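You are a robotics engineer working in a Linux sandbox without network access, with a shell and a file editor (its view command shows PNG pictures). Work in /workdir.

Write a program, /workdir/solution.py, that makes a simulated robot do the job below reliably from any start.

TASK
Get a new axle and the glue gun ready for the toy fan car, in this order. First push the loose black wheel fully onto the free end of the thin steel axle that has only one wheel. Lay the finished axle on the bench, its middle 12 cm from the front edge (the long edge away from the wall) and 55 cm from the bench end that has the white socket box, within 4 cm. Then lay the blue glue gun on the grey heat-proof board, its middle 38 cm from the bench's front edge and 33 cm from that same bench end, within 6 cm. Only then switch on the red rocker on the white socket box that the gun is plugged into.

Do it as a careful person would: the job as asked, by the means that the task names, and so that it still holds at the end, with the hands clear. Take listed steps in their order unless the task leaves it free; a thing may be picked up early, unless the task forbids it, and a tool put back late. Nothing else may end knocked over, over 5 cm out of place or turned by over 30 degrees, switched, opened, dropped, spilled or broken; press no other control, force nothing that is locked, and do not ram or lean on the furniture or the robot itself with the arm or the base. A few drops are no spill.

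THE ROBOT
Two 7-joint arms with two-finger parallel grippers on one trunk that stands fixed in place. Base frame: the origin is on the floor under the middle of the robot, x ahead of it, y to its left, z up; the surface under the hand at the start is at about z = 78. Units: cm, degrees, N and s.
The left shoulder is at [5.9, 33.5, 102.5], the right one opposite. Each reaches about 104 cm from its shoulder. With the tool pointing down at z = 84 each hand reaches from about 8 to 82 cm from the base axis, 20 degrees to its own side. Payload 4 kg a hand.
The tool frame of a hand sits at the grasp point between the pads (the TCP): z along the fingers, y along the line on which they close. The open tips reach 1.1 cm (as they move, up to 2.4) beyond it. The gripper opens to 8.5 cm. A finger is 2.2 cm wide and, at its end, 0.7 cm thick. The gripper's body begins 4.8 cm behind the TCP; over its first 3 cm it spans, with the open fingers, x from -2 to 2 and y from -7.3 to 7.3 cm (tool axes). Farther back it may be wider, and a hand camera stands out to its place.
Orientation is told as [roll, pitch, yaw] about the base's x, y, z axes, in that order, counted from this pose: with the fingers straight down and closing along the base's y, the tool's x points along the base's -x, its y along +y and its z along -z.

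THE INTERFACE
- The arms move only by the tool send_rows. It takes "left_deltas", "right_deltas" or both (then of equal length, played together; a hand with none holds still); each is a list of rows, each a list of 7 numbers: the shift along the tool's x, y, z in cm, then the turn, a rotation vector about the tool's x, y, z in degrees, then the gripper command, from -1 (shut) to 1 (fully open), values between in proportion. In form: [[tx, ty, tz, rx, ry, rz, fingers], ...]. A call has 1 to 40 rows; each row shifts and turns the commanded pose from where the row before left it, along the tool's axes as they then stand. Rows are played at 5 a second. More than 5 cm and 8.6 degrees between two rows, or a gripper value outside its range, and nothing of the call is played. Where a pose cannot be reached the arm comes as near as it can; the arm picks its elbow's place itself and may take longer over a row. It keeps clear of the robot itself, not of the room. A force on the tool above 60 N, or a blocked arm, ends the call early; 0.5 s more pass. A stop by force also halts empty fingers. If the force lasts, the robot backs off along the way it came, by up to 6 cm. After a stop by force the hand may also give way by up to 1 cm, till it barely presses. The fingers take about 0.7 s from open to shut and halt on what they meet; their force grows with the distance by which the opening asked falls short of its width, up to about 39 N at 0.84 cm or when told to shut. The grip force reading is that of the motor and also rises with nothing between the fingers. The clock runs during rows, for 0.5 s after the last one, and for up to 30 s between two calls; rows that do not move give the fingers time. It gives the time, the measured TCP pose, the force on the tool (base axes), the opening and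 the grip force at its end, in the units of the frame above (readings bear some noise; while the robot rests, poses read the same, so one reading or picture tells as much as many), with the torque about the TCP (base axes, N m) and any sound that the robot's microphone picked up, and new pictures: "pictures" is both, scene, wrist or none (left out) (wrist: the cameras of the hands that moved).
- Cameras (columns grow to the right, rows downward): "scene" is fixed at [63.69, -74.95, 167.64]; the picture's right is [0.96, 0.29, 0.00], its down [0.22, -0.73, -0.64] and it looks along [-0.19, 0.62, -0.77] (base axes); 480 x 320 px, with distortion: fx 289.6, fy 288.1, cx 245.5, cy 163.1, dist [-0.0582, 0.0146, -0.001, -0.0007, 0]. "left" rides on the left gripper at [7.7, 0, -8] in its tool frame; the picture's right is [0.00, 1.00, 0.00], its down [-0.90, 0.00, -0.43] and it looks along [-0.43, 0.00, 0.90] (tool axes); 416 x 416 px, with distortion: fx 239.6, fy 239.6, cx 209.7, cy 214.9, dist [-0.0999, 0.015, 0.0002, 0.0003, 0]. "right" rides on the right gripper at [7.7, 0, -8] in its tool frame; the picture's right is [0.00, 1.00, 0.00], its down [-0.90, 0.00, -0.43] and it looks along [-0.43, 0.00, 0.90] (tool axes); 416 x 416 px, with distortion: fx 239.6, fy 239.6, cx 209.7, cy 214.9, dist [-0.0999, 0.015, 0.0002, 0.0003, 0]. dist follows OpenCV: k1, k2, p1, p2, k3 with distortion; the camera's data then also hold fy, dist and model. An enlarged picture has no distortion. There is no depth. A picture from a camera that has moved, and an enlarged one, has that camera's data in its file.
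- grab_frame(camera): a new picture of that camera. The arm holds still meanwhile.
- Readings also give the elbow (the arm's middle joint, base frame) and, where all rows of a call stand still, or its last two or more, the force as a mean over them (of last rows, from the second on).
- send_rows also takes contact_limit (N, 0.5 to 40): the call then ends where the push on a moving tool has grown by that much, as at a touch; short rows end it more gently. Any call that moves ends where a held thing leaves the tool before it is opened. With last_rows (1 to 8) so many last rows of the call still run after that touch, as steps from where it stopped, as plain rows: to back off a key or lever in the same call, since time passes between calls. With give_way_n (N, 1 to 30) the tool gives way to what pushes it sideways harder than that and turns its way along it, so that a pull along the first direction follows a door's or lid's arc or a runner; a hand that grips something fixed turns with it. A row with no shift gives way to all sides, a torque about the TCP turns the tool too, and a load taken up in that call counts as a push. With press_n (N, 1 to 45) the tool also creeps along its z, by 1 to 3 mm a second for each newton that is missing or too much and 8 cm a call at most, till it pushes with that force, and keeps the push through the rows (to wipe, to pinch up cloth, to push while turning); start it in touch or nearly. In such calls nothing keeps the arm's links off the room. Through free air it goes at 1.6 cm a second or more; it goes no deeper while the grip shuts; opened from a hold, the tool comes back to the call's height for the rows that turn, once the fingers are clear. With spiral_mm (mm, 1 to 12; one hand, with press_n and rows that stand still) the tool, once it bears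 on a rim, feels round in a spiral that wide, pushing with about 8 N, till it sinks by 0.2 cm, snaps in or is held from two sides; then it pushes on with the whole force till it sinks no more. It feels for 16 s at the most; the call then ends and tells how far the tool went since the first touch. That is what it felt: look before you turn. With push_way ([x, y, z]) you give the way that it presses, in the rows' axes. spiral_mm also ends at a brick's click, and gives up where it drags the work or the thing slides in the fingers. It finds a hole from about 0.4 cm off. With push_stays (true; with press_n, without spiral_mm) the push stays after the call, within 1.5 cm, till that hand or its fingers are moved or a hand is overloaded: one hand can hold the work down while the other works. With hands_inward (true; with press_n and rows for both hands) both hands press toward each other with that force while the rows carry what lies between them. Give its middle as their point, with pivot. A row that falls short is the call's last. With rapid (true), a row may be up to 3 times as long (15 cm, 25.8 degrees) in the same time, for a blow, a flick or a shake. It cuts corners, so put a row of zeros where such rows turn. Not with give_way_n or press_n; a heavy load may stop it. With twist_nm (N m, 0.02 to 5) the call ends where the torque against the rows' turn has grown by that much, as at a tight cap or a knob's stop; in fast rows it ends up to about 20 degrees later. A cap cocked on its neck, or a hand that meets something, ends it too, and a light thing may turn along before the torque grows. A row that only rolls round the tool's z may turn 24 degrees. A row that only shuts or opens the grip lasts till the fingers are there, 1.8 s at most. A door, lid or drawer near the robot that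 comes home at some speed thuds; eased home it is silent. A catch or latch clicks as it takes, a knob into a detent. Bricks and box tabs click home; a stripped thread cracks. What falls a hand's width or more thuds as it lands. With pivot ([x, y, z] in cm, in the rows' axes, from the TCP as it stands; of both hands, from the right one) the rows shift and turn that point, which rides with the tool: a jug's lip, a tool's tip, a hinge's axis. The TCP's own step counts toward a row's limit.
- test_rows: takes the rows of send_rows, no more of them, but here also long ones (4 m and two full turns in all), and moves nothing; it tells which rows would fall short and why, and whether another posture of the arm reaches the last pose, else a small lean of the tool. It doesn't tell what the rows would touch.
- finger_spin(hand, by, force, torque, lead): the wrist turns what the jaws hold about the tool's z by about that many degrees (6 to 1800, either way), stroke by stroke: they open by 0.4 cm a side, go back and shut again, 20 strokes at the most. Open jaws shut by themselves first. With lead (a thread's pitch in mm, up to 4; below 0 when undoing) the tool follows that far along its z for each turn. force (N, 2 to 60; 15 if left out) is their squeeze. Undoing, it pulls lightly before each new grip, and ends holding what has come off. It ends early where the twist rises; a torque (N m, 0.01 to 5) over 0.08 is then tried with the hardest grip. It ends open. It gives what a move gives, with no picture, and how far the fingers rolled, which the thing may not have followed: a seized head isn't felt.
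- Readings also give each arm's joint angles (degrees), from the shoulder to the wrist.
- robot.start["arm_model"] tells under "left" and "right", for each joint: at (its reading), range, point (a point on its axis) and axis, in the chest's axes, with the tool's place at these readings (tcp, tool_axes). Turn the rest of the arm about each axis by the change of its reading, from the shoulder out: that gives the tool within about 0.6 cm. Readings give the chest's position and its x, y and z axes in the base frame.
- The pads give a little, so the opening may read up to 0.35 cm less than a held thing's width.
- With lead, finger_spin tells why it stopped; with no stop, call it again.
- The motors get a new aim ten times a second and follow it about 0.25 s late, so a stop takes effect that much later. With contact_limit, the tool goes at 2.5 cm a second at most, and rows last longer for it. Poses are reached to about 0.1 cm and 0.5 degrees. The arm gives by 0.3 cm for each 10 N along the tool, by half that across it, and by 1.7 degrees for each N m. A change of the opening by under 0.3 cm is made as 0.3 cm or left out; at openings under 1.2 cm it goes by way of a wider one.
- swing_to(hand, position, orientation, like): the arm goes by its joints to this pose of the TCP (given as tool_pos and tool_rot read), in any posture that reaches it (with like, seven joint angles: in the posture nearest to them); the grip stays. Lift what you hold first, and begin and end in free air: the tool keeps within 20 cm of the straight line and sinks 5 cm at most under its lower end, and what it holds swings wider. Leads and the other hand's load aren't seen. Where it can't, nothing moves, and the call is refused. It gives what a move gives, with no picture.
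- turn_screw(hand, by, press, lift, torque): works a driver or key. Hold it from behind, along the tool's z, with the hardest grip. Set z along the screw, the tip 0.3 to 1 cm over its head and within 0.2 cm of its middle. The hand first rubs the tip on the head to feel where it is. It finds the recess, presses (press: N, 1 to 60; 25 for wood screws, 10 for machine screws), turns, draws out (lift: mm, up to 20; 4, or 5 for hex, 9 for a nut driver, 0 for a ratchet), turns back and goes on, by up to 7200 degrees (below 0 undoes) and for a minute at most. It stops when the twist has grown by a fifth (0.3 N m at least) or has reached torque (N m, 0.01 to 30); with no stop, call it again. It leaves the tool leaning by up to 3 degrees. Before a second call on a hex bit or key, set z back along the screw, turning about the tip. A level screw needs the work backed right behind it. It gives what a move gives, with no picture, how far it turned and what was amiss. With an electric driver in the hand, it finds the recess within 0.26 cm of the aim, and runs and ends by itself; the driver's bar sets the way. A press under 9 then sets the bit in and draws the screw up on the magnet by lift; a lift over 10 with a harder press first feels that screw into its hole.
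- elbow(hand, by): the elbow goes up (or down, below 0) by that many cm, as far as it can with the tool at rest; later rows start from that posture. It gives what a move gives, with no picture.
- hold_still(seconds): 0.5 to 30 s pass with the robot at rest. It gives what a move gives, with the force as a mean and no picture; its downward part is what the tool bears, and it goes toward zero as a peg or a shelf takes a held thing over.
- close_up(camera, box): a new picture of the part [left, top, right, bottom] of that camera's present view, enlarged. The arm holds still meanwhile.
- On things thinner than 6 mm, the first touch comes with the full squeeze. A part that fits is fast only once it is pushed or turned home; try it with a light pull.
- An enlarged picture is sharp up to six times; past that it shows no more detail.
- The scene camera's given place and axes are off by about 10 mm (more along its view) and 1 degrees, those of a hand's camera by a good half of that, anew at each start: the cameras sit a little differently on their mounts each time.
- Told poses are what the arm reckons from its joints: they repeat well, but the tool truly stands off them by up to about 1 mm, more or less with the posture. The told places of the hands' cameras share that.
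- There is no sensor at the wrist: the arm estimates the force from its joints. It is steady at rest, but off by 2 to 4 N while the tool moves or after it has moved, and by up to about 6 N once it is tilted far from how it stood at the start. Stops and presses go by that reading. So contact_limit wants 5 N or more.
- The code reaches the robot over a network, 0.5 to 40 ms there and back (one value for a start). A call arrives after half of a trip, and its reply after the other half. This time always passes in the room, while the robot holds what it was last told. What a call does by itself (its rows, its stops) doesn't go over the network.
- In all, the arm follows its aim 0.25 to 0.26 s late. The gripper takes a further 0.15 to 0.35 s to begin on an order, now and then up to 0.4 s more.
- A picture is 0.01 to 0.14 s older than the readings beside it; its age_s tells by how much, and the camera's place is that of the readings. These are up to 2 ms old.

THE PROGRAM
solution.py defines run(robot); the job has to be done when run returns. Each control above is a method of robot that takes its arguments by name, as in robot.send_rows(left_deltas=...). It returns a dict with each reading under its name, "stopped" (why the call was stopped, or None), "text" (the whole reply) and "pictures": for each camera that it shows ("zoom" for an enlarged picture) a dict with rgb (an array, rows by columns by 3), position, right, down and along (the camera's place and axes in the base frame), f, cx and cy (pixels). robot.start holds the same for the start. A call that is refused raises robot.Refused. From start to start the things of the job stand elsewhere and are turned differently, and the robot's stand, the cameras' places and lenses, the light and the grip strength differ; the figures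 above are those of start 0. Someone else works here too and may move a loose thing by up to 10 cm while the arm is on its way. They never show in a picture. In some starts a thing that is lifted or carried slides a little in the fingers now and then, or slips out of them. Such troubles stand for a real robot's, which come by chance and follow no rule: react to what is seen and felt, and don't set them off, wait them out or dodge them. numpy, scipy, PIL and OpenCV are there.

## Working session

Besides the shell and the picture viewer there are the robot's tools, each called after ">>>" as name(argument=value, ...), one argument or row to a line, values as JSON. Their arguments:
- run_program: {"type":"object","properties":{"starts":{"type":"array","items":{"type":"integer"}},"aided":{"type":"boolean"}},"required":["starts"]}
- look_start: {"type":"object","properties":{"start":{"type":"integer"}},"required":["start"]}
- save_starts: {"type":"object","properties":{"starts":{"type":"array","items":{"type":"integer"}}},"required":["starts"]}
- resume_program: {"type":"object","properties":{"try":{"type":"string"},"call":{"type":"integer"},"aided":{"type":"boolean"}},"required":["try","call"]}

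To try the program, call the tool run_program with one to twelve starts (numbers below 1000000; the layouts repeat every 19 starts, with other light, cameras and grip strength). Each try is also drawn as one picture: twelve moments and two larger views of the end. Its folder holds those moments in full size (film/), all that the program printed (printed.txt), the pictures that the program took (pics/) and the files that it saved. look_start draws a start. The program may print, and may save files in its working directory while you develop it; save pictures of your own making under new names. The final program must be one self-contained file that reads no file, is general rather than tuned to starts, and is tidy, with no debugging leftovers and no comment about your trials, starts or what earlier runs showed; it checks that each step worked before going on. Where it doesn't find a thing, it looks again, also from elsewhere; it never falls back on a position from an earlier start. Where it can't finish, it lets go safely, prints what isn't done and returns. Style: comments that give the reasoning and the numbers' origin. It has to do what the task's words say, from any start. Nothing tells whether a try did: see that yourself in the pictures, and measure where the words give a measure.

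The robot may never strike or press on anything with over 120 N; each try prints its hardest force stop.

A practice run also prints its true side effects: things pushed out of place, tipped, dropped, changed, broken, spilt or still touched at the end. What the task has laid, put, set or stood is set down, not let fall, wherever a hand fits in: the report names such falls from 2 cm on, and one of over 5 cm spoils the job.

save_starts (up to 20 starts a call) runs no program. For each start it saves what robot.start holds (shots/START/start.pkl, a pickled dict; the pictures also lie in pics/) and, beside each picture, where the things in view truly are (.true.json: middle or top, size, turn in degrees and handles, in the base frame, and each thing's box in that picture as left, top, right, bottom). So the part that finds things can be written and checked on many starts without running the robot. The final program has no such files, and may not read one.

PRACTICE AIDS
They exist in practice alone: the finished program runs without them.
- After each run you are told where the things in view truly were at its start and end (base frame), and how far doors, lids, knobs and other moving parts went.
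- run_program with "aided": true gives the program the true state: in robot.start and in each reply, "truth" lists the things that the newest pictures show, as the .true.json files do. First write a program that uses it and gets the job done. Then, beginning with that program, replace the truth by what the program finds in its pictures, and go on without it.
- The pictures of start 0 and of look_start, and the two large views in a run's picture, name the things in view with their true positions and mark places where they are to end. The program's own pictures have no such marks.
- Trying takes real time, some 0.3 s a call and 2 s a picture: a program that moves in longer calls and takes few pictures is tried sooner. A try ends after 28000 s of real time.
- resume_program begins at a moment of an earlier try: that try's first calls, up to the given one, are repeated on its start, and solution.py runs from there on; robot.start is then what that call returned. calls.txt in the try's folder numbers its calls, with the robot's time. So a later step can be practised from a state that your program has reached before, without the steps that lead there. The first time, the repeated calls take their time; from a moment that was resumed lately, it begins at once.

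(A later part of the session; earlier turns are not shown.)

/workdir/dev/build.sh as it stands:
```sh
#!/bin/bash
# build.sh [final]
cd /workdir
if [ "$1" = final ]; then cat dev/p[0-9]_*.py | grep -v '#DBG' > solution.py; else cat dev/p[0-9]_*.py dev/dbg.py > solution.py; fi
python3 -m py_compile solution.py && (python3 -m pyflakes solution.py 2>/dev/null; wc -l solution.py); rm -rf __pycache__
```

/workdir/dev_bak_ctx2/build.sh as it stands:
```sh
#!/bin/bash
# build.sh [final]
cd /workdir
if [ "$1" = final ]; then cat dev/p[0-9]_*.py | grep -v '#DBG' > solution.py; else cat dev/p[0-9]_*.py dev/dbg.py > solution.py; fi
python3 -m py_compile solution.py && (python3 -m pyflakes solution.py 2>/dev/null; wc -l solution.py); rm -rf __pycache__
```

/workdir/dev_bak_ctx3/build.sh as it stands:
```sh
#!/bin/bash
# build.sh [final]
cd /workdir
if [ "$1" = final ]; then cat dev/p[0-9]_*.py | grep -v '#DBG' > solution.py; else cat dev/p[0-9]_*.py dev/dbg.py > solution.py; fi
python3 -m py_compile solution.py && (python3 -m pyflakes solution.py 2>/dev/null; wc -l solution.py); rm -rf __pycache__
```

```bash
cd /workdir && cat runs/025_start157/log.txt | cut -c1-200; echo ------; cat runs/025_start90210/log.txt | cut -c1-200
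```

```text
   7.7 pic 0 l
   9.7 pic 1 l
  20.2 pic 2 l
  25.6 pic 3 l
  25.6 mount [ 0.4  -0.88  0.26  0.06 -0.44  0.01]
  25.6 bench [21.29 40.12 78.  ] -0.5 [64.74 24.68 81.6 ]
  34.2 pic 4 r
  36.2 pic 5 r
  46.8 pic 6 r
  52.2 pic 7 r
  52.2 mount [-0.04  0.3   0.21  0.24  0.17 -0.02]
  58.9 pic 8 r
  58.9 pic 9 rz
  58.9    misfit 0.027
  64.5 pic 10 rz
  64.5    misfit 0.011
  64.5 wheel [29.08 -7.03 78.5 ] (([29.07, -7.03, 78.5 ]), ([0., 0., 1.]), False)
  77.5 pic 11 l
  77.5 pic 12 lz
  77.5    misfit 0.025
  80.6 pic 13 lz
  80.6    misfit 0.005
  80.6 wheel [31.97  4.96 79.8 ] (([31.9 ,  4.93, 79.8 ]), ([ 1.  , -0.01,  0.  ]), True)
 108.7 pic 14 lz
 111.7    step [-1.29  0.56  0.83] off [ 1.25 -0.58  2.15] push 0.4 [-1.07 -0.15  0.42]
 111.7 pic 15 lz
 111.7 rim score 0.17170699
 111.7 seen: hole [-0.    0.02  2.26] [0.03 0.   1.  ] tip [-6.4  -0.02  1.31] centre [0.   0.   1.19]
 113.7    step [ 1.06 -0.07  1.37] off [-0.01 -0.5   0.96] push 0.7 [-0.09 -0.49  0.74]
 115.1    step [-0.    0.02  0.12] off [-0.05 -0.53  0.89] push -0.0 [-0.07  0.35 -0.03]
 116.4    step [-0.02  0.01  0.12] off [ 0.04 -0.46  0.72] push -0.4 [-0.12  0.2  -0.44]
 117.8    step [0.01 0.03 0.12] off [-0.02 -0.52  0.62] push -0.3 [-0.05  0.25 -0.25]
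 119.1    step [-0.01  0.01  0.12] off [ 0.03 -0.55  0.52] push -0.3 [-0.38  0.3  -0.28]
 120.4    step [ 0.01 -0.    0.12] off [ 0.02 -0.49  0.38] push 0.2 [-0.58  0.5   0.17]
 121.8    step [0.01 0.02 0.12] off [-0.   -0.52  0.28] push 0.1 [-0.53  0.1   0.16]
 123.1    step [-0.    0.01  0.12] off [ 0.01 -0.51  0.09] push 0.1 [-0.59 -0.2   0.13]
 124.5    step [0.   0.01 0.12] off [ 0.   -0.55  0.1 ] push 1.4 [-0.19  0.16  1.42]
 125.8    step [0.   0.   0.12] off [-0.01 -0.52  0.08] push 2.3 [-0.31  0.32  2.33]
 127.1    step [-0.    0.    0.12] off [-0.   -0.52  0.12] push 3.4 [0.32 0.28 3.37]
 127.1 pic 16 lz
 127.1 rim score 0.17472534
 127.1 touched: hole [0.   0.05 2.26] [0.02 0.   1.  ] tip [-6.51 -0.03  1.36] off [-0.06 -0.56 -0.  ] centre [-0.11 -0.    1.3 ] way [-1.   -0.    0.01] skew 0.5939570228129815
 129.0    step [ 0.   0.  -0.8] off [-0.06 -0.53  0.42] push -1.6 [-0.42  0.43 -1.61]
 130.3    step [-0.06 -0.53  0.17] off [-0.   -0.07  0.27] push -0.7 [-0.21 -0.21 -0.67]
 131.4    step [-0.   -0.07  0.02] off [-0.04  0.04  0.22] push -0.9 [ 0.19 -0.21 -0.88]
 132.6    step [-0.04  0.04 -0.03] off [-0.03  0.03  0.22] push -0.9 [ 0.12 -0.21 -0.91]
 133.7    step [-0.03  0.03 -0.03] off [-0.   -0.06  0.27] push -1.0 [ 0.02 -0.01 -1.03]
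 134.9    step [-0.   -0.06  0.02] off [0.01 0.01 0.27] push -1.2 [-0.04  0.09 -1.17]
 136.2    step [0.   0.   0.12] off [0.1  0.02 0.14] push 0.4 [-0.07  0.1   0.35]
 137.6    step [0.03 0.01 0.12] off [0.04 0.02 0.07] push 0.7 [0.05 0.46 0.67]
 138.9    step [0.01 0.01 0.12] off [-0.   -0.   -0.12] push 0.7 [ 0.32 -0.04  0.68]
 140.2    step [-0.   -0.    0.12] off [-0.   -0.01 -0.2 ] push 0.9 [-0.19 -0.04  0.88]
 141.6    step [-0.   -0.    0.12] off [-0.02 -0.01 -0.35] push 0.7 [ 0.26 -0.39  0.65]
 143.3    step [0.  0.  0.4] off [-0.    0.01 -0.43] push 3.7 [ 0.76 -0.27  3.68]
 145.1    step [0.  0.  0.4] off [ 0.01  0.   -0.45] push 7.5 [-0.03 -0.05  7.49]
 146.8    step [0.  0.  0.4] off [-0.01 -0.01 -0.44] push 10.4 [ 0.33 -0.08 10.42]
 148.6    step [0.  0.  0.4] off [-0.03 -0.01 -0.42] push 14.4 [ 0.19 -0.02 14.4 ]
 150.3    ! right ['heard: snap']
 150.3    step [0.  0.  0.4] off [-0.03 -0.01 -0.52] push 17.7 [ 0.49 -0.11 17.66]
 151.6    step [0.   0.   0.19] off [-0.05 -0.01 -0.55] push 19.8 [ 0.54  0.   19.75]
 153.8    step [ 0.   0.  -0.6] off [-0.04  0.   -0.53] push 13.7 [ 0.67 -0.3  13.73]
 155.9    step [ 0.   0.  -0.6] off [-0.03 -0.04 -0.53] push 7.6 [ 1.19 -0.11  7.55]
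 158.1    step [ 0.   0.  -0.6] off [ 0.01 -0.04 -0.54] push 3.6 [ 0.29 -0.28  3.55]
 160.2    step [ 0.   0.  -0.6] off [-0.04  0.02 -0.53] push -4.0 [-1.16  0.02 -4.  ]
 160.2 pulled [-0.04  0.02 -0.53] -4.0 True
 161.9    step [0.   0.   0.32] off [-0.01 -0.02 -0.55] push -1.8 [-0.39  0.28 -1.79]
 163.3    step [0.   0.   0.14] off [-0.02 -0.02 -0.56] push 0.1 [-0.17  0.75  0.11]
 179.6    ! left ["stopped in row 16 (left hand): the force on the tool changed by as much as was asked; the commanded pose now lies on the row's line, as far along as the tool got"]
 179.6 laid [0.   0.02 0.01] 3.55 True
 185.1 pic 17 lz
 185.1    misfit 0.011
 185.1    misfit 0.025
 185.1 axle [ 32.88 -11.56  79.8 ] (([ 32.84, -17.94,  79.8 ]), 6.377898574923168)
 203.9 pic 18 r
 203.9 gun fit 0.97 1.0 1.0 0.41
 209.6 pic 19 r
 209.6 gun fit 0.86 0.91 0.95 0.41
 209.6 gun [ 67.23 -17.36  79.6 ] 1.84598600469418 (([ 67.24, -17.57,  79.6 ]), 1.4738096871112765, 1) -88.15401399530583 [ 0. -0.  0.]
 210.9 pic 20 r
 210.9 gun fit 0.82 0.88 0.92 0.43
 210.9 gun still [ 0.02 -0.08  0.  ]
 217.3 rest 0 0 -88.4 [ 0.  0. -0.]
 218.8    ! right ['stopped in row 6 (right hand): the held thing left the tool; the commanded pose is now the measured one']
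 218.8 gun set [  6.79 -24.07   4.56] 0.0 stopped in row 6 (right hand): the held thing left the tool; the commanded pose is now the measured one
 228.0 pic 21 r
 228.0 gun fit 0.93 1.0 0.94 0.42
 228.0 gun lies [  7.04 -23.51   1.6 ]
 233.5 pic 22 r
 233.5 gun fit 0.86 0.9 0.96 0.42
 233.5 gun [ 66.04 -16.72  79.6 ] 3.1203238323520974 (([ 66.41, -16.94,  79.6 ]), 1.3726004265384666, 1) -86.87967616764792 [ 0. -0.  0.]
 234.8 pic 23 r
 234.8 gun fit 0.82 0.88 0.93 0.43
 234.8 gun still [-0.   -0.07  0.  ]
 241.3 rest 0 0 -88.79947640308521 [ 0.3   0.01 -0.  ]
 244.8    ! right ['stopped in row 7 (right hand): the held thing left the tool; the commanded pose is now the measured one']
 244.8 gun set [  3.08 -12.01   4.17] 0.0 stopped in row 7 (right hand): the held thing left the tool; the commanded pose is now the measured one
 254.0 pic 24 r
 254.0 gun fit 0.98 1.0 0.97 0.4
 254.0 gun lies [  3.44 -14.27   1.6 ]
 259.7 pic 25 r
 259.7 gun fit 0.87 0.9 0.95 0.4
 259.7 gun [62.44 -7.48 79.6 ] -0.059051732956733924 (([62.72, -7.69, 79.6 ]), -1.4725675014561106, 1) -90.05905173295673 [ 0. -0.  0.]
 261.0 pic 26 r
 261.0 gun fit 0.82 0.88 0.93 0.43
 261.0 gun still [ 0.01 -0.07  0.  ]
 267.5 rest 0 0 -91.60034906709095 [-0.1  0.   0. ]
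 276.3    ! right ["stopped in row 17 (right hand): the force on the tool changed by as much as was asked; the commanded pose now lies on the row's line, as far along as the tool got"]
 276.3 gun set [-0.06 -0.03 -0.04] 2.52 stopped in row 17 (right hand): the force on the tool changed by as much as was asked; the commanded pose now lies on the row's line, as far along as the tool g
 286.6 pic 27 r
 286.6 gun fit 0.97 1.0 0.99 0.4
 286.6 gun lies [-0.19  0.11  1.6 ]
 305.2 pic 28 lz
 305.2    misfit 0.01
 305.2    misfit 0.024
 305.2 axle [ 32.88 -11.58  79.8 ] (([ 32.84, -17.97,  79.8 ]), 6.3874429813929705)
 323.4 pic 29 l
 323.4 pic 30 lz
 335.6    ! left ['heard: click', "stopped in row 20 (left hand): the force on the tool changed by as much as was asked; the commanded pose now lies on the row's line, as far along as the tool got"]
 335.6 pressed [64.56 23.96 84.07] [64.59 24.98 81.6 ] [-0. -1. -0.] ['heard: click']
 344.0 pic 31 l
 344.0 pic 32 lz
------
   7.7 pic 0 l
   9.7 pic 1 l
  20.1 pic 2 l
  25.5 pic 3 l
  25.5 mount [ 0.6   0.03  0.17 -0.41 -0.18 -0.37]
  25.5 bench [25.8 45.2 78. ] 0.0 [69.72 30.12 81.6 ]
  33.9 pic 4 r
  35.9 pic 5 r
  46.1 pic 6 r
  51.5 pic 7 r
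  51.5 mount [ 0.01 -0.24 -0.5  -0.04  0.68 -0.45]
  58.2 pic 8 r
  58.2 pic 9 rz
  58.2    misfit 0.049
  63.7 pic 10 rz
  63.7    misfit 0.018
  63.7 wheel [33.96 -1.99 78.5 ] (([34.02, -1.96, 78.5 ]), ([0., 0., 1.]), False)
  76.6 pic 11 l
  76.6 pic 12 lz
  76.6    misfit 0.03
  79.6 pic 13 lz
  79.6    misfit 0.012
  79.6 wheel [36.77  9.92 79.8 ] (([36.76, 10.01, 79.8 ]), ([ 1.  , -0.02,  0.  ]), False)
  82.8 pic 14 l
  82.8 pic 15 lz
  82.8    misfit 0.03
  85.9 pic 16 lz
  85.9    misfit 0.013
  85.9 wheel [36.76  9.96 79.8 ] (([36.79,  9.97, 79.8 ]), ([ 1.  , -0.02,  0.  ]), False)
  89.2 pic 17 l
  89.2 pic 18 lz
  89.2    misfit 0.026
  92.0 pic 19 lz
  92.0    misfit 0.012
  92.0 wheel [36.78  9.96 79.8 ] (([36.77,  9.97, 79.8 ]), ([ 1.  , -0.02,  0.  ]), False)
 120.1 pic 20 lz
 122.9    step [-1.25  0.53  0.81] off [ 1.26 -0.45  2.18] push 1.1 [ 1.13 -1.6   1.05]
 122.9 pic 21 lz
 122.9 rim score 0.2046703
 122.9 seen: hole [0.14 0.01 2.28] [0.01 0.   1.  ] tip [-6.4  -0.02  0.91] centre [0.   0.02 0.66]
 125.0    step [0.85 0.04 1.36] off [ 0.1  -0.56  1.01] push 1.8 [ 0.74 -0.75  1.81]
 126.1    step [ 0.1  -0.01  0.01] off [-0.02 -0.63  0.99] push 2.0 [ 0.79 -0.45  1.94]
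 127.4    step [-0.01 -0.02  0.12] off [-0.03 -0.54  0.91] push -0.1 [-0.15 -0.3  -0.1 ]
 128.7    step [-0.01  0.    0.12] off [-0.01 -0.54  0.76] push 0.0 [ 0.11 -0.3   0.01]
 130.1    step [-0.    0.    0.12] off [-0.07 -0.52  0.62] push -0.5 [ 0.62 -0.2  -0.47]
 131.4    step [-0.02  0.01  0.12] off [ 0.   -0.61  0.53] push -0.9 [ 0.56 -0.2  -0.88]
 132.7    step [ 0.   -0.02  0.12] off [-0.02 -0.52  0.45] push -0.5 [ 0.49 -0.35 -0.52]
 134.0    step [-0.01  0.01  0.12] off [ 0.01 -0.51  0.27] push -0.2 [ 0.71 -0.5  -0.24]
 135.3    step [0.   0.01 0.12] off [-0.03 -0.53  0.15] push 0.6 [ 0.5  -0.6   0.55]
 136.7    step [-0.01  0.01  0.12] off [-0.03 -0.59  0.08] push 0.5 [ 0.75 -0.45  0.51]
 138.0    step [-0.01 -0.01  0.12] off [-0.03 -0.53 -0.03] push 1.4 [ 0.84 -0.4   1.39]
 139.3    step [-0.01  0.01  0.12] off [-0.06 -0.54 -0.  ] push 2.8 [ 1.42 -0.09  2.82]
 139.3 pic 22 lz
 139.3 rim score 0.18667512
 139.3 touched: hole [0.17 0.03 2.34] [0.01 0.   1.  ] tip [-6.34 -0.04  0.84] off [-0.02 -0.57  0.  ] centre [0.06 0.03 0.59] way [-1.   -0.01  0.04] skew 2.020963910869036
 141.1    step [ 0.   0.  -0.8] off [-0.01 -0.61  0.57] push -1.1 [ 0.35 -0.2  -1.12]
 142.4    step [-0.01 -0.61  0.32] off [0.03 0.04 0.32] push -0.8 [-0.01 -0.4  -0.81]
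 143.6    step [0.03 0.04 0.07] off [ 0.01 -0.04  0.27] push -1.0 [ 0.03 -0.4  -0.98]
 144.7    step [ 0.01 -0.04  0.02] off [-0.02  0.02  0.2 ] push -1.1 [-0.25 -0.7  -1.14]
 146.0    step [-0.    0.    0.12] off [-0.08  0.05  0.08] push 0.3 [0.22 0.3  0.29]
 147.3    step [-0.02  0.01  0.12] off [ 0.03 -0.03 -0.02] push 0.3 [-0.09  0.5   0.31]
 148.6    step [ 0.01 -0.01  0.12] off [-0.01 -0.   -0.09] push 0.7 [ 0.11 -0.6   0.66]
 150.0    step [-0.   -0.    0.12] off [ 0.   -0.01 -0.27] push -0.2 [-0.12 -0.6  -0.17]
 151.7    step [0.  0.  0.4] off [-0.03 -0.05 -0.37] push 3.2 [ 0.12 -0.51  3.19]
 153.4    step [0.  0.  0.4] off [-0.03 -0.02 -0.41] push 6.8 [-0.22  0.14  6.78]
 155.1    step [0.  0.  0.4] off [ 0.   -0.02 -0.44] push 10.2 [-0.63 -0.43 10.24]
 156.8    step [0.  0.  0.4] off [-0.   -0.02 -0.46] push 14.7 [ 0.38 -0.22 14.69]
 158.6    ! right ['heard: snap']
 158.6    step [0.  0.  0.4] off [-0.03 -0.01 -0.53] push 18.1 [ 0.13 -0.41 18.13]
 159.9    step [0.   0.   0.15] off [-0.06 -0.01 -0.53] push 19.8 [ 0.57 -0.45 19.8 ]
 162.0    step [ 0.   0.  -0.6] off [-0.02 -0.03 -0.52] push 13.7 [ 1.31  0.1  13.72]
 164.1    step [ 0.   0.  -0.6] off [-0.02 -0.03 -0.53] push 7.7 [0.65 0.44 7.72]
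 166.2    step [ 0.   0.  -0.6] off [-0.03 -0.   -0.51] push 0.8 [-0.4   0.3   0.75]
 168.2    step [ 0.    0.   -0.46] off [-0.04 -0.05 -0.53] push -3.4 [-0.39 -0.64 -3.35]
 169.5    step [ 0.    0.   -0.13] off [-0.03 -0.02 -0.52] push -5.4 [-0.51  0.06 -5.35]
 169.5 pulled [-0.03 -0.02 -0.52] -5.4 True
 171.2    step [0.  0.  0.4] off [-0.   -0.01 -0.51] push -2.3 [-1.1   0.1  -2.31]
 172.5    step [0.   0.   0.19] off [-0.04 -0.   -0.51] push -0.2 [ 0.19 -0.35 -0.19]
 187.8    ! left ["stopped in row 15 (left hand): the force on the tool changed by as much as was asked; the commanded pose now lies on the row's line, as far along as the tool got"]
 187.8 laid [ 0.01 -0.09  0.21] 3.56 True
 192.9 pic 23 lz
 192.9    misfit 0.03
 192.9    misfit 0.036
 192.9 axle [37.81 -6.74 79.8 ] (([ 37.84, -13.16,  79.8 ]), 6.414085156597029)
 211.7 pic 24 r
 211.7 gun fit 0.86 1.0 0.88 0.51
 214.6 pic 25 r
 214.6 gun fit 0.97 1.0 0.99 0.49
 214.6 gun [ 79.24 -13.82  79.6 ] 226.30068359392357 (([ 79.17, -14.01,  79.6 ]), 226.50396803853528, 1) -43.69931640607638 [  4.22 -15.43   0.  ]
 215.8 pic 26 r
 215.8 gun fit 0.96 1.0 0.99 0.49
 215.8 gun still [ 0.01 -0.02  0.  ]
 222.2 rest -170 0 -212.28457893775055 [ 4.56  7.22 -0.  ]
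 240.5    ! right ["stopped in row 15 (right hand): the force on the tool changed by as much as was asked; the commanded pose now lies on the row's line, as far along as the tool got"]
 240.5 gun set [-0.04 -0.12  0.17] 2.57 stopped in row 15 (right hand): the force on the tool changed by as much as was asked; the commanded pose now lies on the row's line, as far along as the tool g
 257.5 pic 27 r
 257.5 gun fit 0.92 1.0 0.94 0.44
 257.5 gun lies [-0.23 -0.29  1.6 ]
 275.6 pic 28 lz
 275.6    misfit 0.024
 275.6    misfit 0.033
 275.6 axle [37.77 -6.7  79.8 ] (([ 37.81, -13.14,  79.8 ]), 6.434336394429852)
 293.4 pic 29 l
 293.4 pic 30 lz
 305.3    ! left ['heard: click', "stopped in row 20 (left hand): the force on the tool changed by as much as was asked; the commanded pose now lies on the row's line, as far along as the tool got"]
 305.3 pressed [69.44 28.98 84.02] [69.45 30.02 81.6 ] [-0. -1. -0.] ['heard: click']
 313.9 pic 31 l
 313.9 pic 32 lz
```

```bash
cd /workdir && dev/build.sh final && cmp solution.py solution_final_candidate1.py.txt; sed -n 1,420p solution.py
```

```text
1248 solution.py
"""Pushes the loose wheel onto its axle, lays the axle and the glue gun at their places, and switches the socket on.

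Everything is found with the two hand cameras, which are first calibrated on the bench's wood grain. The left
hand holds the axle by its wheel, and the right hand pushes the loose wheel on in the air, low over the bench.
Units are cm, degrees and N. Places are in the base frame unless they are called a hand's own.
"""
from itertools import combinations

import cv2
import numpy as np
from scipy import ndimage
from scipy.optimize import least_squares, minimize
from scipy.spatial.transform import Rotation

UP = np.array([0.0, 0.0, 1.0])
NO_LEAN = np.zeros(3)
STILL = np.zeros(6)

# From the task: (distance from the bench's front edge, distance from its end with the socket box).
AXLE_GOAL = 12, 55
GUN_GOAL = 38, 33

# From the robot's description and its arm model. Sided figures are the left arm's.
BENCH_Z = 78.0
FINGERS_DOWN = np.diag([-1.0, 1.0, -1.0])
WIDEST_GAP = 8.5
FINGERTIP = 2.25                                    # how far nearly shut tips reach beyond the TCP
SHOULDER = np.array([5.9, 33.5, 102.5])
WRIST_TO_TCP = 31.0
WRIST_REACH = 72.3                                  # upper arm and forearm, less about 1 cm for a bent elbow
READY_JOINTS = [-20, 15, -45, 92, 12, 84, 120]      # elbow up, every joint far from its ends
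PARK = np.array([34.0, 32.0, 108.0])                # before the shoulder, above all that stands on the bench

# Sizes of the things, as measured in close pictures.
WHEEL_RADIUS = 1.8
WHEEL_WIDTH = 1.0
RIM_RADIUS = 1.19                                   # of the recess in a wheel's inner face
AXLE_LENGTH = 6.4                                   # from the fixed wheel's middle to the free tip
ROCKER_Z = BENCH_Z + 3.6
GUN_Z = BENCH_Z + 1.6                               # the height at which the lying gun shows its outline
# In the gun's own plane (see Gun): the blue body; the trigger; the handle below it; stick, nozzle, stand and corners.
GUN_OUTLINE = np.array([(4.7, -6.8), (4.9, -6.1), (4.4, -4.9), (2.9, -4.0), (0.2, -3.9), (-1.3, -2.9), (-2.4, -0.8),
                        (-2.7, 2.1), (-2.3, 4.9), (-3.4, 5.9), (-4.4, 5.8), (-5.5, 4.0), (-4.8, -2.3), (-6.6, -4.1),
                        (-7.0, -6.2), (-6.7, -7.3), (-5.3, -7.6), (-5.1, -5.9), (-3.5, -5.8), (-3.0, -7.6),
                        (2.5, -7.6)])
GUN_TRIGGER = np.array([-1.0, -1.2])
GUN_GRASP = np.array([-4.0, 2.0])
GUN_EXTREMES = np.array([(-13.0, -5.8), (7.0, -5.9), (5.8, -1.6), (-5.5, 7.5), (-6.8, -7.0)])

# Bench places to look from; each view spans about 60 cm, so together they cover the right arm's reach.
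GUN_VIEWS = (45, 62), (30, 45), (45, 80), (25, 75), (40, 45)

# The parts meet between the arms, so low that one that slips does not fall far. The axle points right and
# 22 degrees up, which keeps the pushing hand's wrist off the bench.
JOIN_PLACE = np.array([37.0, 2.0, 81.5])
JOIN_WAY = np.array([0.0, -np.cos(np.radians(22)), np.sin(np.radians(22))])
# Where the tip feels for the wheel's face: off to the side, so that it does not hide the hole.
BESIDE_HOLE = np.array([0.0, -0.55, 0.0])


# ---------------------------------------------------------------- geometry

def unit(v):
    return v / np.linalg.norm(v, axis=-1, keepdims=True)


def turn(degrees):
    """The rotation matrix of a rotation vector."""
    return Rotation.from_rotvec(degrees, degrees=True).as_matrix()


def wrap(degrees):
    return (degrees + 180) % 360 - 180


def bearing(v):
    return np.degrees(np.arctan2(v[1], v[0]))


def way(degrees):
    """The level unit vector of a bearing."""
    return turn(degrees * UP)[:, 0]


def swing_between(first, second):
    """The rotation vector of the shortest turn from one unit vector to another."""
    hinge = np.cross(first, second)
    size = np.linalg.norm(hinge)
    return hinge / max(size, 1e-9) * np.degrees(np.arctan2(size, first @ second))


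def cut(start, direction, point, normal):
    """Where a ray meets a plane."""
    return start + direction * ((point - start) @ normal) / (direction @ normal)


def circle(centre, axis, radius, count=48):
    first = unit(np.cross(axis, np.eye(3)[np.abs(axis).argmin()]))
    angles = np.linspace(0, 2 * np.pi, count, endpoint=False)[:, None]
    return centre + radius * (np.cos(angles) * first + np.sin(angles) * np.cross(axis, first))


def vertex(three):
    """Where the parabola through three neighbouring values peaks, counted from the middle one."""
    a, b, c = three
    return 0.5 * (a - c) / min(a - 2 * b + c, -1e-9)


# ---------------------------------------------------------------- cameras

class View:
    """One picture with its camera; `mount` corrects the told camera pose (in the camera's axes)."""

    def __init__(self, picture, mount=np.zeros(6)):
        self.picture = picture
        self.rgb = picture["rgb"]
        told = np.c_[picture["right"], picture["down"], picture["along"]]
        self.axes = told @ turn(mount[3:])
        self.place = np.array(picture["position"]) + told @ mount[:3]
        # cx and cy count from a pixel's corner, array indices from its middle.
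        self.lens = np.array([[picture["f"], 0, picture["cx"] - 0.5],
                              [0, picture.get("fy", picture["f"]), picture["cy"] - 0.5], [0, 0, 1.0]])
        self.dist = np.array(picture.get("dist", np.zeros(5)), float)

    def pixel(self, points):
        """Pixels of base-frame points; far outside the picture for those behind or beside the lens."""
        p = (np.asarray(points, float) - self.place) @ self.axes
        depth = np.maximum(p[..., 2], 1e-6)
        x, y = p[..., 0] / depth, p[..., 1] / depth
        k1, k2, p1, p2, k3 = self.dist
        r2 = np.minimum(x * x + y * y, 3.0)
        k = 1 + r2 * (k1 + r2 * (k2 + r2 * k3))
        xd = x * k + 2 * p1 * x * y + p2 * (r2 + 2 * x * x)
        yd = y * k + 2 * p2 * x * y + p1 * (r2 + 2 * y * y)
        return np.stack([xd, yd], -1) * self.lens.diagonal()[:2] + self.lens[:2, 2]

    def ray(self, pixels):
        pixels = np.asarray(pixels, float)
        flat = cv2.undistortPoints(pixels.reshape(-1, 1, 2), self.lens, self.dist).reshape(-1, 2)
        return unit(np.c_[flat, np.ones(len(flat))] @ self.axes.T).reshape(pixels.shape[:-1] + (3,))

    def at_height(self, pixels, z):
        ray = self.ray(pixels)
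        return self.place + ray * (z - self.place[2]) / ray[..., 2:]

    def sample(self, image, points):
        """The image's values at a 2-D array of base-frame points (0 outside the picture)."""
        px = np.clip(self.pixel(points), -1e4, 1e4).astype(np.float32)
        return cv2.remap(image, px[..., 0], px[..., 1], cv2.INTER_LINEAR)

    def free_part(self):
        """1 where a whole hand-camera picture shows the room and not the open gripper."""
        mask = np.ones(self.rgb.shape[:2], np.float32)
        mask[:2] = mask[:, :2] = mask[:, -2:] = 0
        if "dist" in self.picture:
            rows, columns = np.indices(mask.shape)
            # Slopes of the rays that can meet the fingers and the palm, with room for the mounting error.
            down = (rows - self.lens[1, 2]) / self.lens[1, 1]
            aside = np.abs(columns - self.lens[0, 2]) / self.lens[0, 0]
            mask[(down > 0.12) & (aside > 0.25 + 0.18 * down) & (aside < 0.47 + 0.9 * down) | (down > 0.65)] = 0
        return mask


class Plan:
    """A flat grid of points, level unless axes are given, on which pictures are redrawn without perspective."""

    def __init__(self, middle, half, step, axes=np.eye(3)):
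        half = np.broadcast_to(half, 2)
        self.step, self.axes = step, axes[:, :2]
        self.corner = np.asarray(middle, float) - self.axes @ half
        self.shape = tuple((2 * half / step).round().astype(int) + 1)
        self.points = self.point(np.moveaxis(np.indices(self.shape), 0, -1))

    def point(self, cell):
        return self.corner + self.step * np.asarray(cell) @ self.axes.T

    def draw(self, view):
        """(colours, mask of what the view shows)"""
        return (view.sample(view.rgb.astype(np.float32), self.points),
                view.sample(view.free_part(), self.points) > 0.99)


def find_mount(pictures, middle):
    """How a hand camera really sits, from views of the same bench top with the hand turned.

    Redrawn from above, all views must show the wood grain in the same place. Patches are matched
    between them, and the mount is the shift and turn that brings the matches together.
    """
    plan = Plan((*middle, BENCH_Z), (20, 26), 0.1)
    mount, misfit = np.zeros(6), np.inf
    for reach in (28, 6):    # search radius in mm: twice the stated mounting error, then what is left
        views = [View(p, mount) for p in pictures]
        grains = []
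        for view in views:
            colours, seen = plan.draw(view)
            grey = np.log(colours.mean(2) + 10)
            grains.append((cv2.GaussianBlur(grey, (0, 0), 1) - cv2.GaussianBlur(grey, (0, 0), 5), seen))
        matches = []
        for i, j in combinations(range(len(views)), 2):
            cells = match_patches(*grains[i], *grains[j], reach)
            if len(cells):
                matches.append((i, views[i].pixel(plan.point(cells[:, :2])),
                                j, views[j].pixel(plan.point(cells[:, 2:]))))
        if sum(len(m[1]) for m in matches) < 30:
            return None

        def gaps(trial):
            v = [View(p, trial) for p in pictures]
            return np.concatenate([(v[i].at_height(a, BENCH_Z) - v[j].at_height(b, BENCH_Z))[:, :2]
                                   for i, a, j, b in matches]).ravel()

        for scale in (0.5, 0.1):    # wrong matches, and things that stand above the bench, count ever less
            mount = least_squares(lambda m: np.r_[gaps(m), 0.05 * m], mount, loss="cauchy", f_scale=scale).x
        misfit = np.median(np.abs(gaps(mount)))
    return mount if misfit < 0.15 else None    # a right mount leaves less than one 1 mm cell


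def match_patches(first, first_seen, second, second_seen, reach, half=20):
    """Rows of (cell in first, cell in second) for the 4 cm patches that both drawings show alike."""
    found = []
    wide = half + reach
    for r in range(wide, first.shape[0] - wide, half):
        for c in range(wide, first.shape[1] - wide, half):
            patch = np.s_[r - half:r + half + 1, c - half:c + half + 1]
            if not (first_seen[patch].all() and second_seen[patch].all()):
                continue
            score = cv2.matchTemplate(second[r - wide:r + wide + 1, c - wide:c + wide + 1], first[patch],
                                      cv2.TM_CCOEFF_NORMED)
            i, j = np.unravel_index(score.argmax(), score.shape)
            if score[i, j] > 0.5 and 0 < i < 2 * reach and 0 < j < 2 * reach:
                found.append((r, c, r + i - reach + vertex(score[i - 1:i + 2, j]),
                              c + j - reach + vertex(score[i, j - 1:j + 2])))
    return np.array(found)


# ---------------------------------------------------------------- arms

class Trouble(Exception):
    """A step that cannot be finished."""


def tool_axes(heading, lean=NO_LEAN):
    """The tool's axes after a turn about the vertical and then a lean (a level rotation vector)."""
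    return turn(lean) @ turn(heading * UP) @ FINGERS_DOWN


def heading_and_lean(axes, near_heading):
    """The reverse of tool_axes."""
    lean = swing_between(-UP, axes[:, 2])
    level = turn(-lean) @ axes @ FINGERS_DOWN
    return near_heading + wrap(bearing(level[:, 0]) - near_heading), lean


class Arm:
    """One arm with its gripper and camera. Headings run on past 180, so that the wrist never winds up."""

    def __init__(self, robot, side, readings):
        self.robot, self.side, self.readings = robot, side, readings
        self.sign, self.other = (1 if side == "left" else -1), None
        self.grip, self.aimed_heading, self.mount, self.last_look = 1.0, 0.0, np.zeros(6), None

    def read(self, name):
        return np.array(self.readings[f"{self.side}_{name}"], float)

    @property
    def place(self):
        return self.read("tool_pos")

    @property
    def axes(self):
        return Rotation.from_euler("xyz", self.read("tool_rot"), degrees=True).as_matrix() @ FINGERS_DOWN

    @property
    def gap(self):
        return float(self.read("finger_gap"))

    @property
    def heading(self):
        return heading_and_lean(self.axes, self.aimed_heading)[0]

    @property
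    def lean(self):
        return heading_and_lean(self.axes, self.aimed_heading)[1]

    def to_base(self, own):
        return self.place + self.axes @ own

    def to_own(self, point):
        return (point - self.place) @ self.axes

    def call(self, control, **arguments):
        """Runs a control of the robot; gives why it was stopped, or None."""
        reply = getattr(self.robot, control)(**arguments)
        self.readings.update(reply)
        return reply["stopped"]

    def play(self, steps, **options):
        """Plays rows of shift and turn in the tool's axes, with the present grip."""
        rows = [[*map(float, step), self.grip] for step in steps]
        for first in range(0, len(rows), 40):
            stopped = self.call("send_rows", **{f"{self.side}_deltas": rows[first:first + 40]}, **options)
            self.aimed_heading = self.heading
            if stopped:
                return stopped
        return None

    def path(self, place, heading, lean, pace):
        """Steps along a straight line, of `pace` cm and 4 degrees (half a row's limit) at most."""
        start = np.r_[self.place, self.heading, self.lean]
        change = np.r_[place, heading, lean] - start
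        rotation = abs(change[3]) + np.linalg.norm(change[4:])
        count = int(np.ceil(max(np.linalg.norm(change[:3]) / pace, rotation / min(4.0, 2 * pace), 1)))
        poses = [(p[:3], tool_axes(p[3], p[4:])) for p in start + np.outer(np.linspace(0, 1, count + 1), change)]
        return [np.r_[a.T @ (q - p), Rotation.from_matrix(a.T @ b).as_rotvec(degrees=True)]
                for (p, a), (q, b) in zip(poses, poses[1:])]

    def move(self, place, heading=None, lean=NO_LEAN, pace=4.0, **options):
        heading = self.heading if heading is None else heading
        return self.play(self.path(place, heading, lean, pace) + [STILL], **options)

    def travel(self, place, heading, lean=NO_LEAN, pace=4.0):
        """A move for which the other hand first makes room: two open hands with their cameras need 28 cm."""
        other = self.other
        short = 28 - self.sign * (place[1] - other.place[1])
        if short > 1:
            # It also rises a little, since its load may pass over other things.
            other.move(other.place + (0, other.sign * short, 3), lean=other.lean, pace=3)
        self.move(place, heading, lean, pace)

    def get_ready(self):
        """Parks by the joints where it can, which leaves the elbow in a known posture."""
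        try:
            self.call("swing_to", hand=self.side, position=(PARK * (1, self.sign, 1)).tolist(),
                      orientation=[0.0, 0.0, 30.0 * self.sign], like=READY_JOINTS)
        except self.robot.Refused:
            self.park()

    def set_gap(self, cm):
        self.grip = float(np.clip(2 * cm / WIDEST_GAP - 1, -1, 1))
        self.play([STILL] * 2)

    def park(self):
        self.move(PARK * (1, self.sign, 1), 60 * self.sign)

    def reaches(self, place, axes):
        return np.linalg.norm(place - WRIST_TO_TCP * axes[:, 2] - SHOULDER * (1, self.sign, 1)) < WRIST_REACH

    def look(self):
        view = View(self.robot.grab_frame(camera=self.side)["pictures"][self.side], self.mount)
        self.last_look = view, self.place, self.axes
        return view

    def close_up(self, point, radius):
        """An enlarged view of `radius` cm around a point, six times at most."""
        # The camera rides on the hand, so any earlier whole picture tells where the point now shows.
        whole, place, axes = self.last_look
        point = place + axes @ self.to_own(point)
        size = whole.rgb.shape[0]
        half = int(np.clip(radius * whole.lens[0, 0] / np.linalg.norm(point - whole.place), size / 12, size / 2))
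        column, row = np.clip(whole.pixel(point), half, size - half).astype(int).tolist()
        reply = self.robot.close_up(camera=self.side, box=[column - half, row - half, column + half, row + half])
        return View(reply["pictures"]["zoom"], self.mount)


# ---------------------------------------------------------------- finding things

class Bench:
    """The bench's front corner at the robot's left, and the ways to the wall and along the front edge."""

    def __init__(self, corner, angle):
        self.corner, self.inward, self.along = corner, way(angle), way(angle - 90)

    def point(self, from_front, from_end):
        return self.corner + from_front * self.inward + from_end * self.along

    def measure(self, points):
        """(distance from the front edge, distance from the end)"""
        return (points - self.corner) @ self.inward, (points - self.corner) @ self.along


def find_bench(view):
    """Two edges at a right angle, outside which the picture is much darker and greyer than the wood."""
    red, green = view.rgb[..., 0].astype(np.float32), view.rgb[..., 1].astype(np.float32)
    woodiness = np.log(np.maximum(3 * red - 2 * green, 10))
    plan = Plan((35, 30, BENCH_Z), (30, 40), 0.2)
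    middle = plan.points.mean((0, 1))
    best = None
    for angle in np.arange(-15, 15.1, 0.5):
        points = middle + (plan.points - middle) @ turn(angle * UP).T
        wood, seen = view.sample(woodiness, points), view.sample(view.free_part(), points) > 0.99
        # The step across 0.8 cm; capped, so that a long edge beats a short stark one.
        rise = np.clip(wood[4:] - wood[:-4], 0, 0.6) * (seen[4:] & seen[:-4])
        fall = np.clip(wood[:, :-4] - wood[:, 4:], 0, 0.6) * (seen[:, 4:] & seen[:, :-4])
        front = ndimage.gaussian_filter1d(rise[:, 50:200].mean(1), 1.5)
        row = front.argmax()
        end = ndimage.gaussian_filter1d(fall[row:row + 125].mean(0), 1.5)
        score = min(front.max(), end.max()), front.max() + end.max()
        if best is None or score[1] > best[0][1]:
            best = score, Bench(points[row + 2, end.argmax() + 2], angle)
    return best[1] if best[0][0] > 0.25 else None    # each edge must reach about half the cap


def contrasts(rgb, wheel_pixels):
    """How much darker and how much greyer than its surroundings each pixel is, each up to 1."""
    colours = cv2.GaussianBlur(rgb.astype(np.float32), (0, 0), max(wheel_pixels / 100, 0.5))
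    red = colours[..., 0]
    warmth = (red - colours[..., 2]) / (colours.sum(2) + 10)

    def around(image):    # the median over two wheel widths, which a wheel cannot sway
        scale = 12 / wheel_pixels
        small = cv2.resize(image, None, fx=scale, fy=scale, interpolation=cv2.INTER_AREA)
        return cv2.resize(ndimage.median_filter(small, 27), image.shape[::-1])

    usual = around(warmth)
    return 1 - red / np.maximum(around(red), 1), np.clip((usual - warmth) / np.maximum(usual, 0.08), -1, 1)


def tyre_blobs(dark, grey, wheel_pixels):
    """The pixels (row, column) of each patch of tyre colour. Shadows are not grey, and glare is not dark.
```

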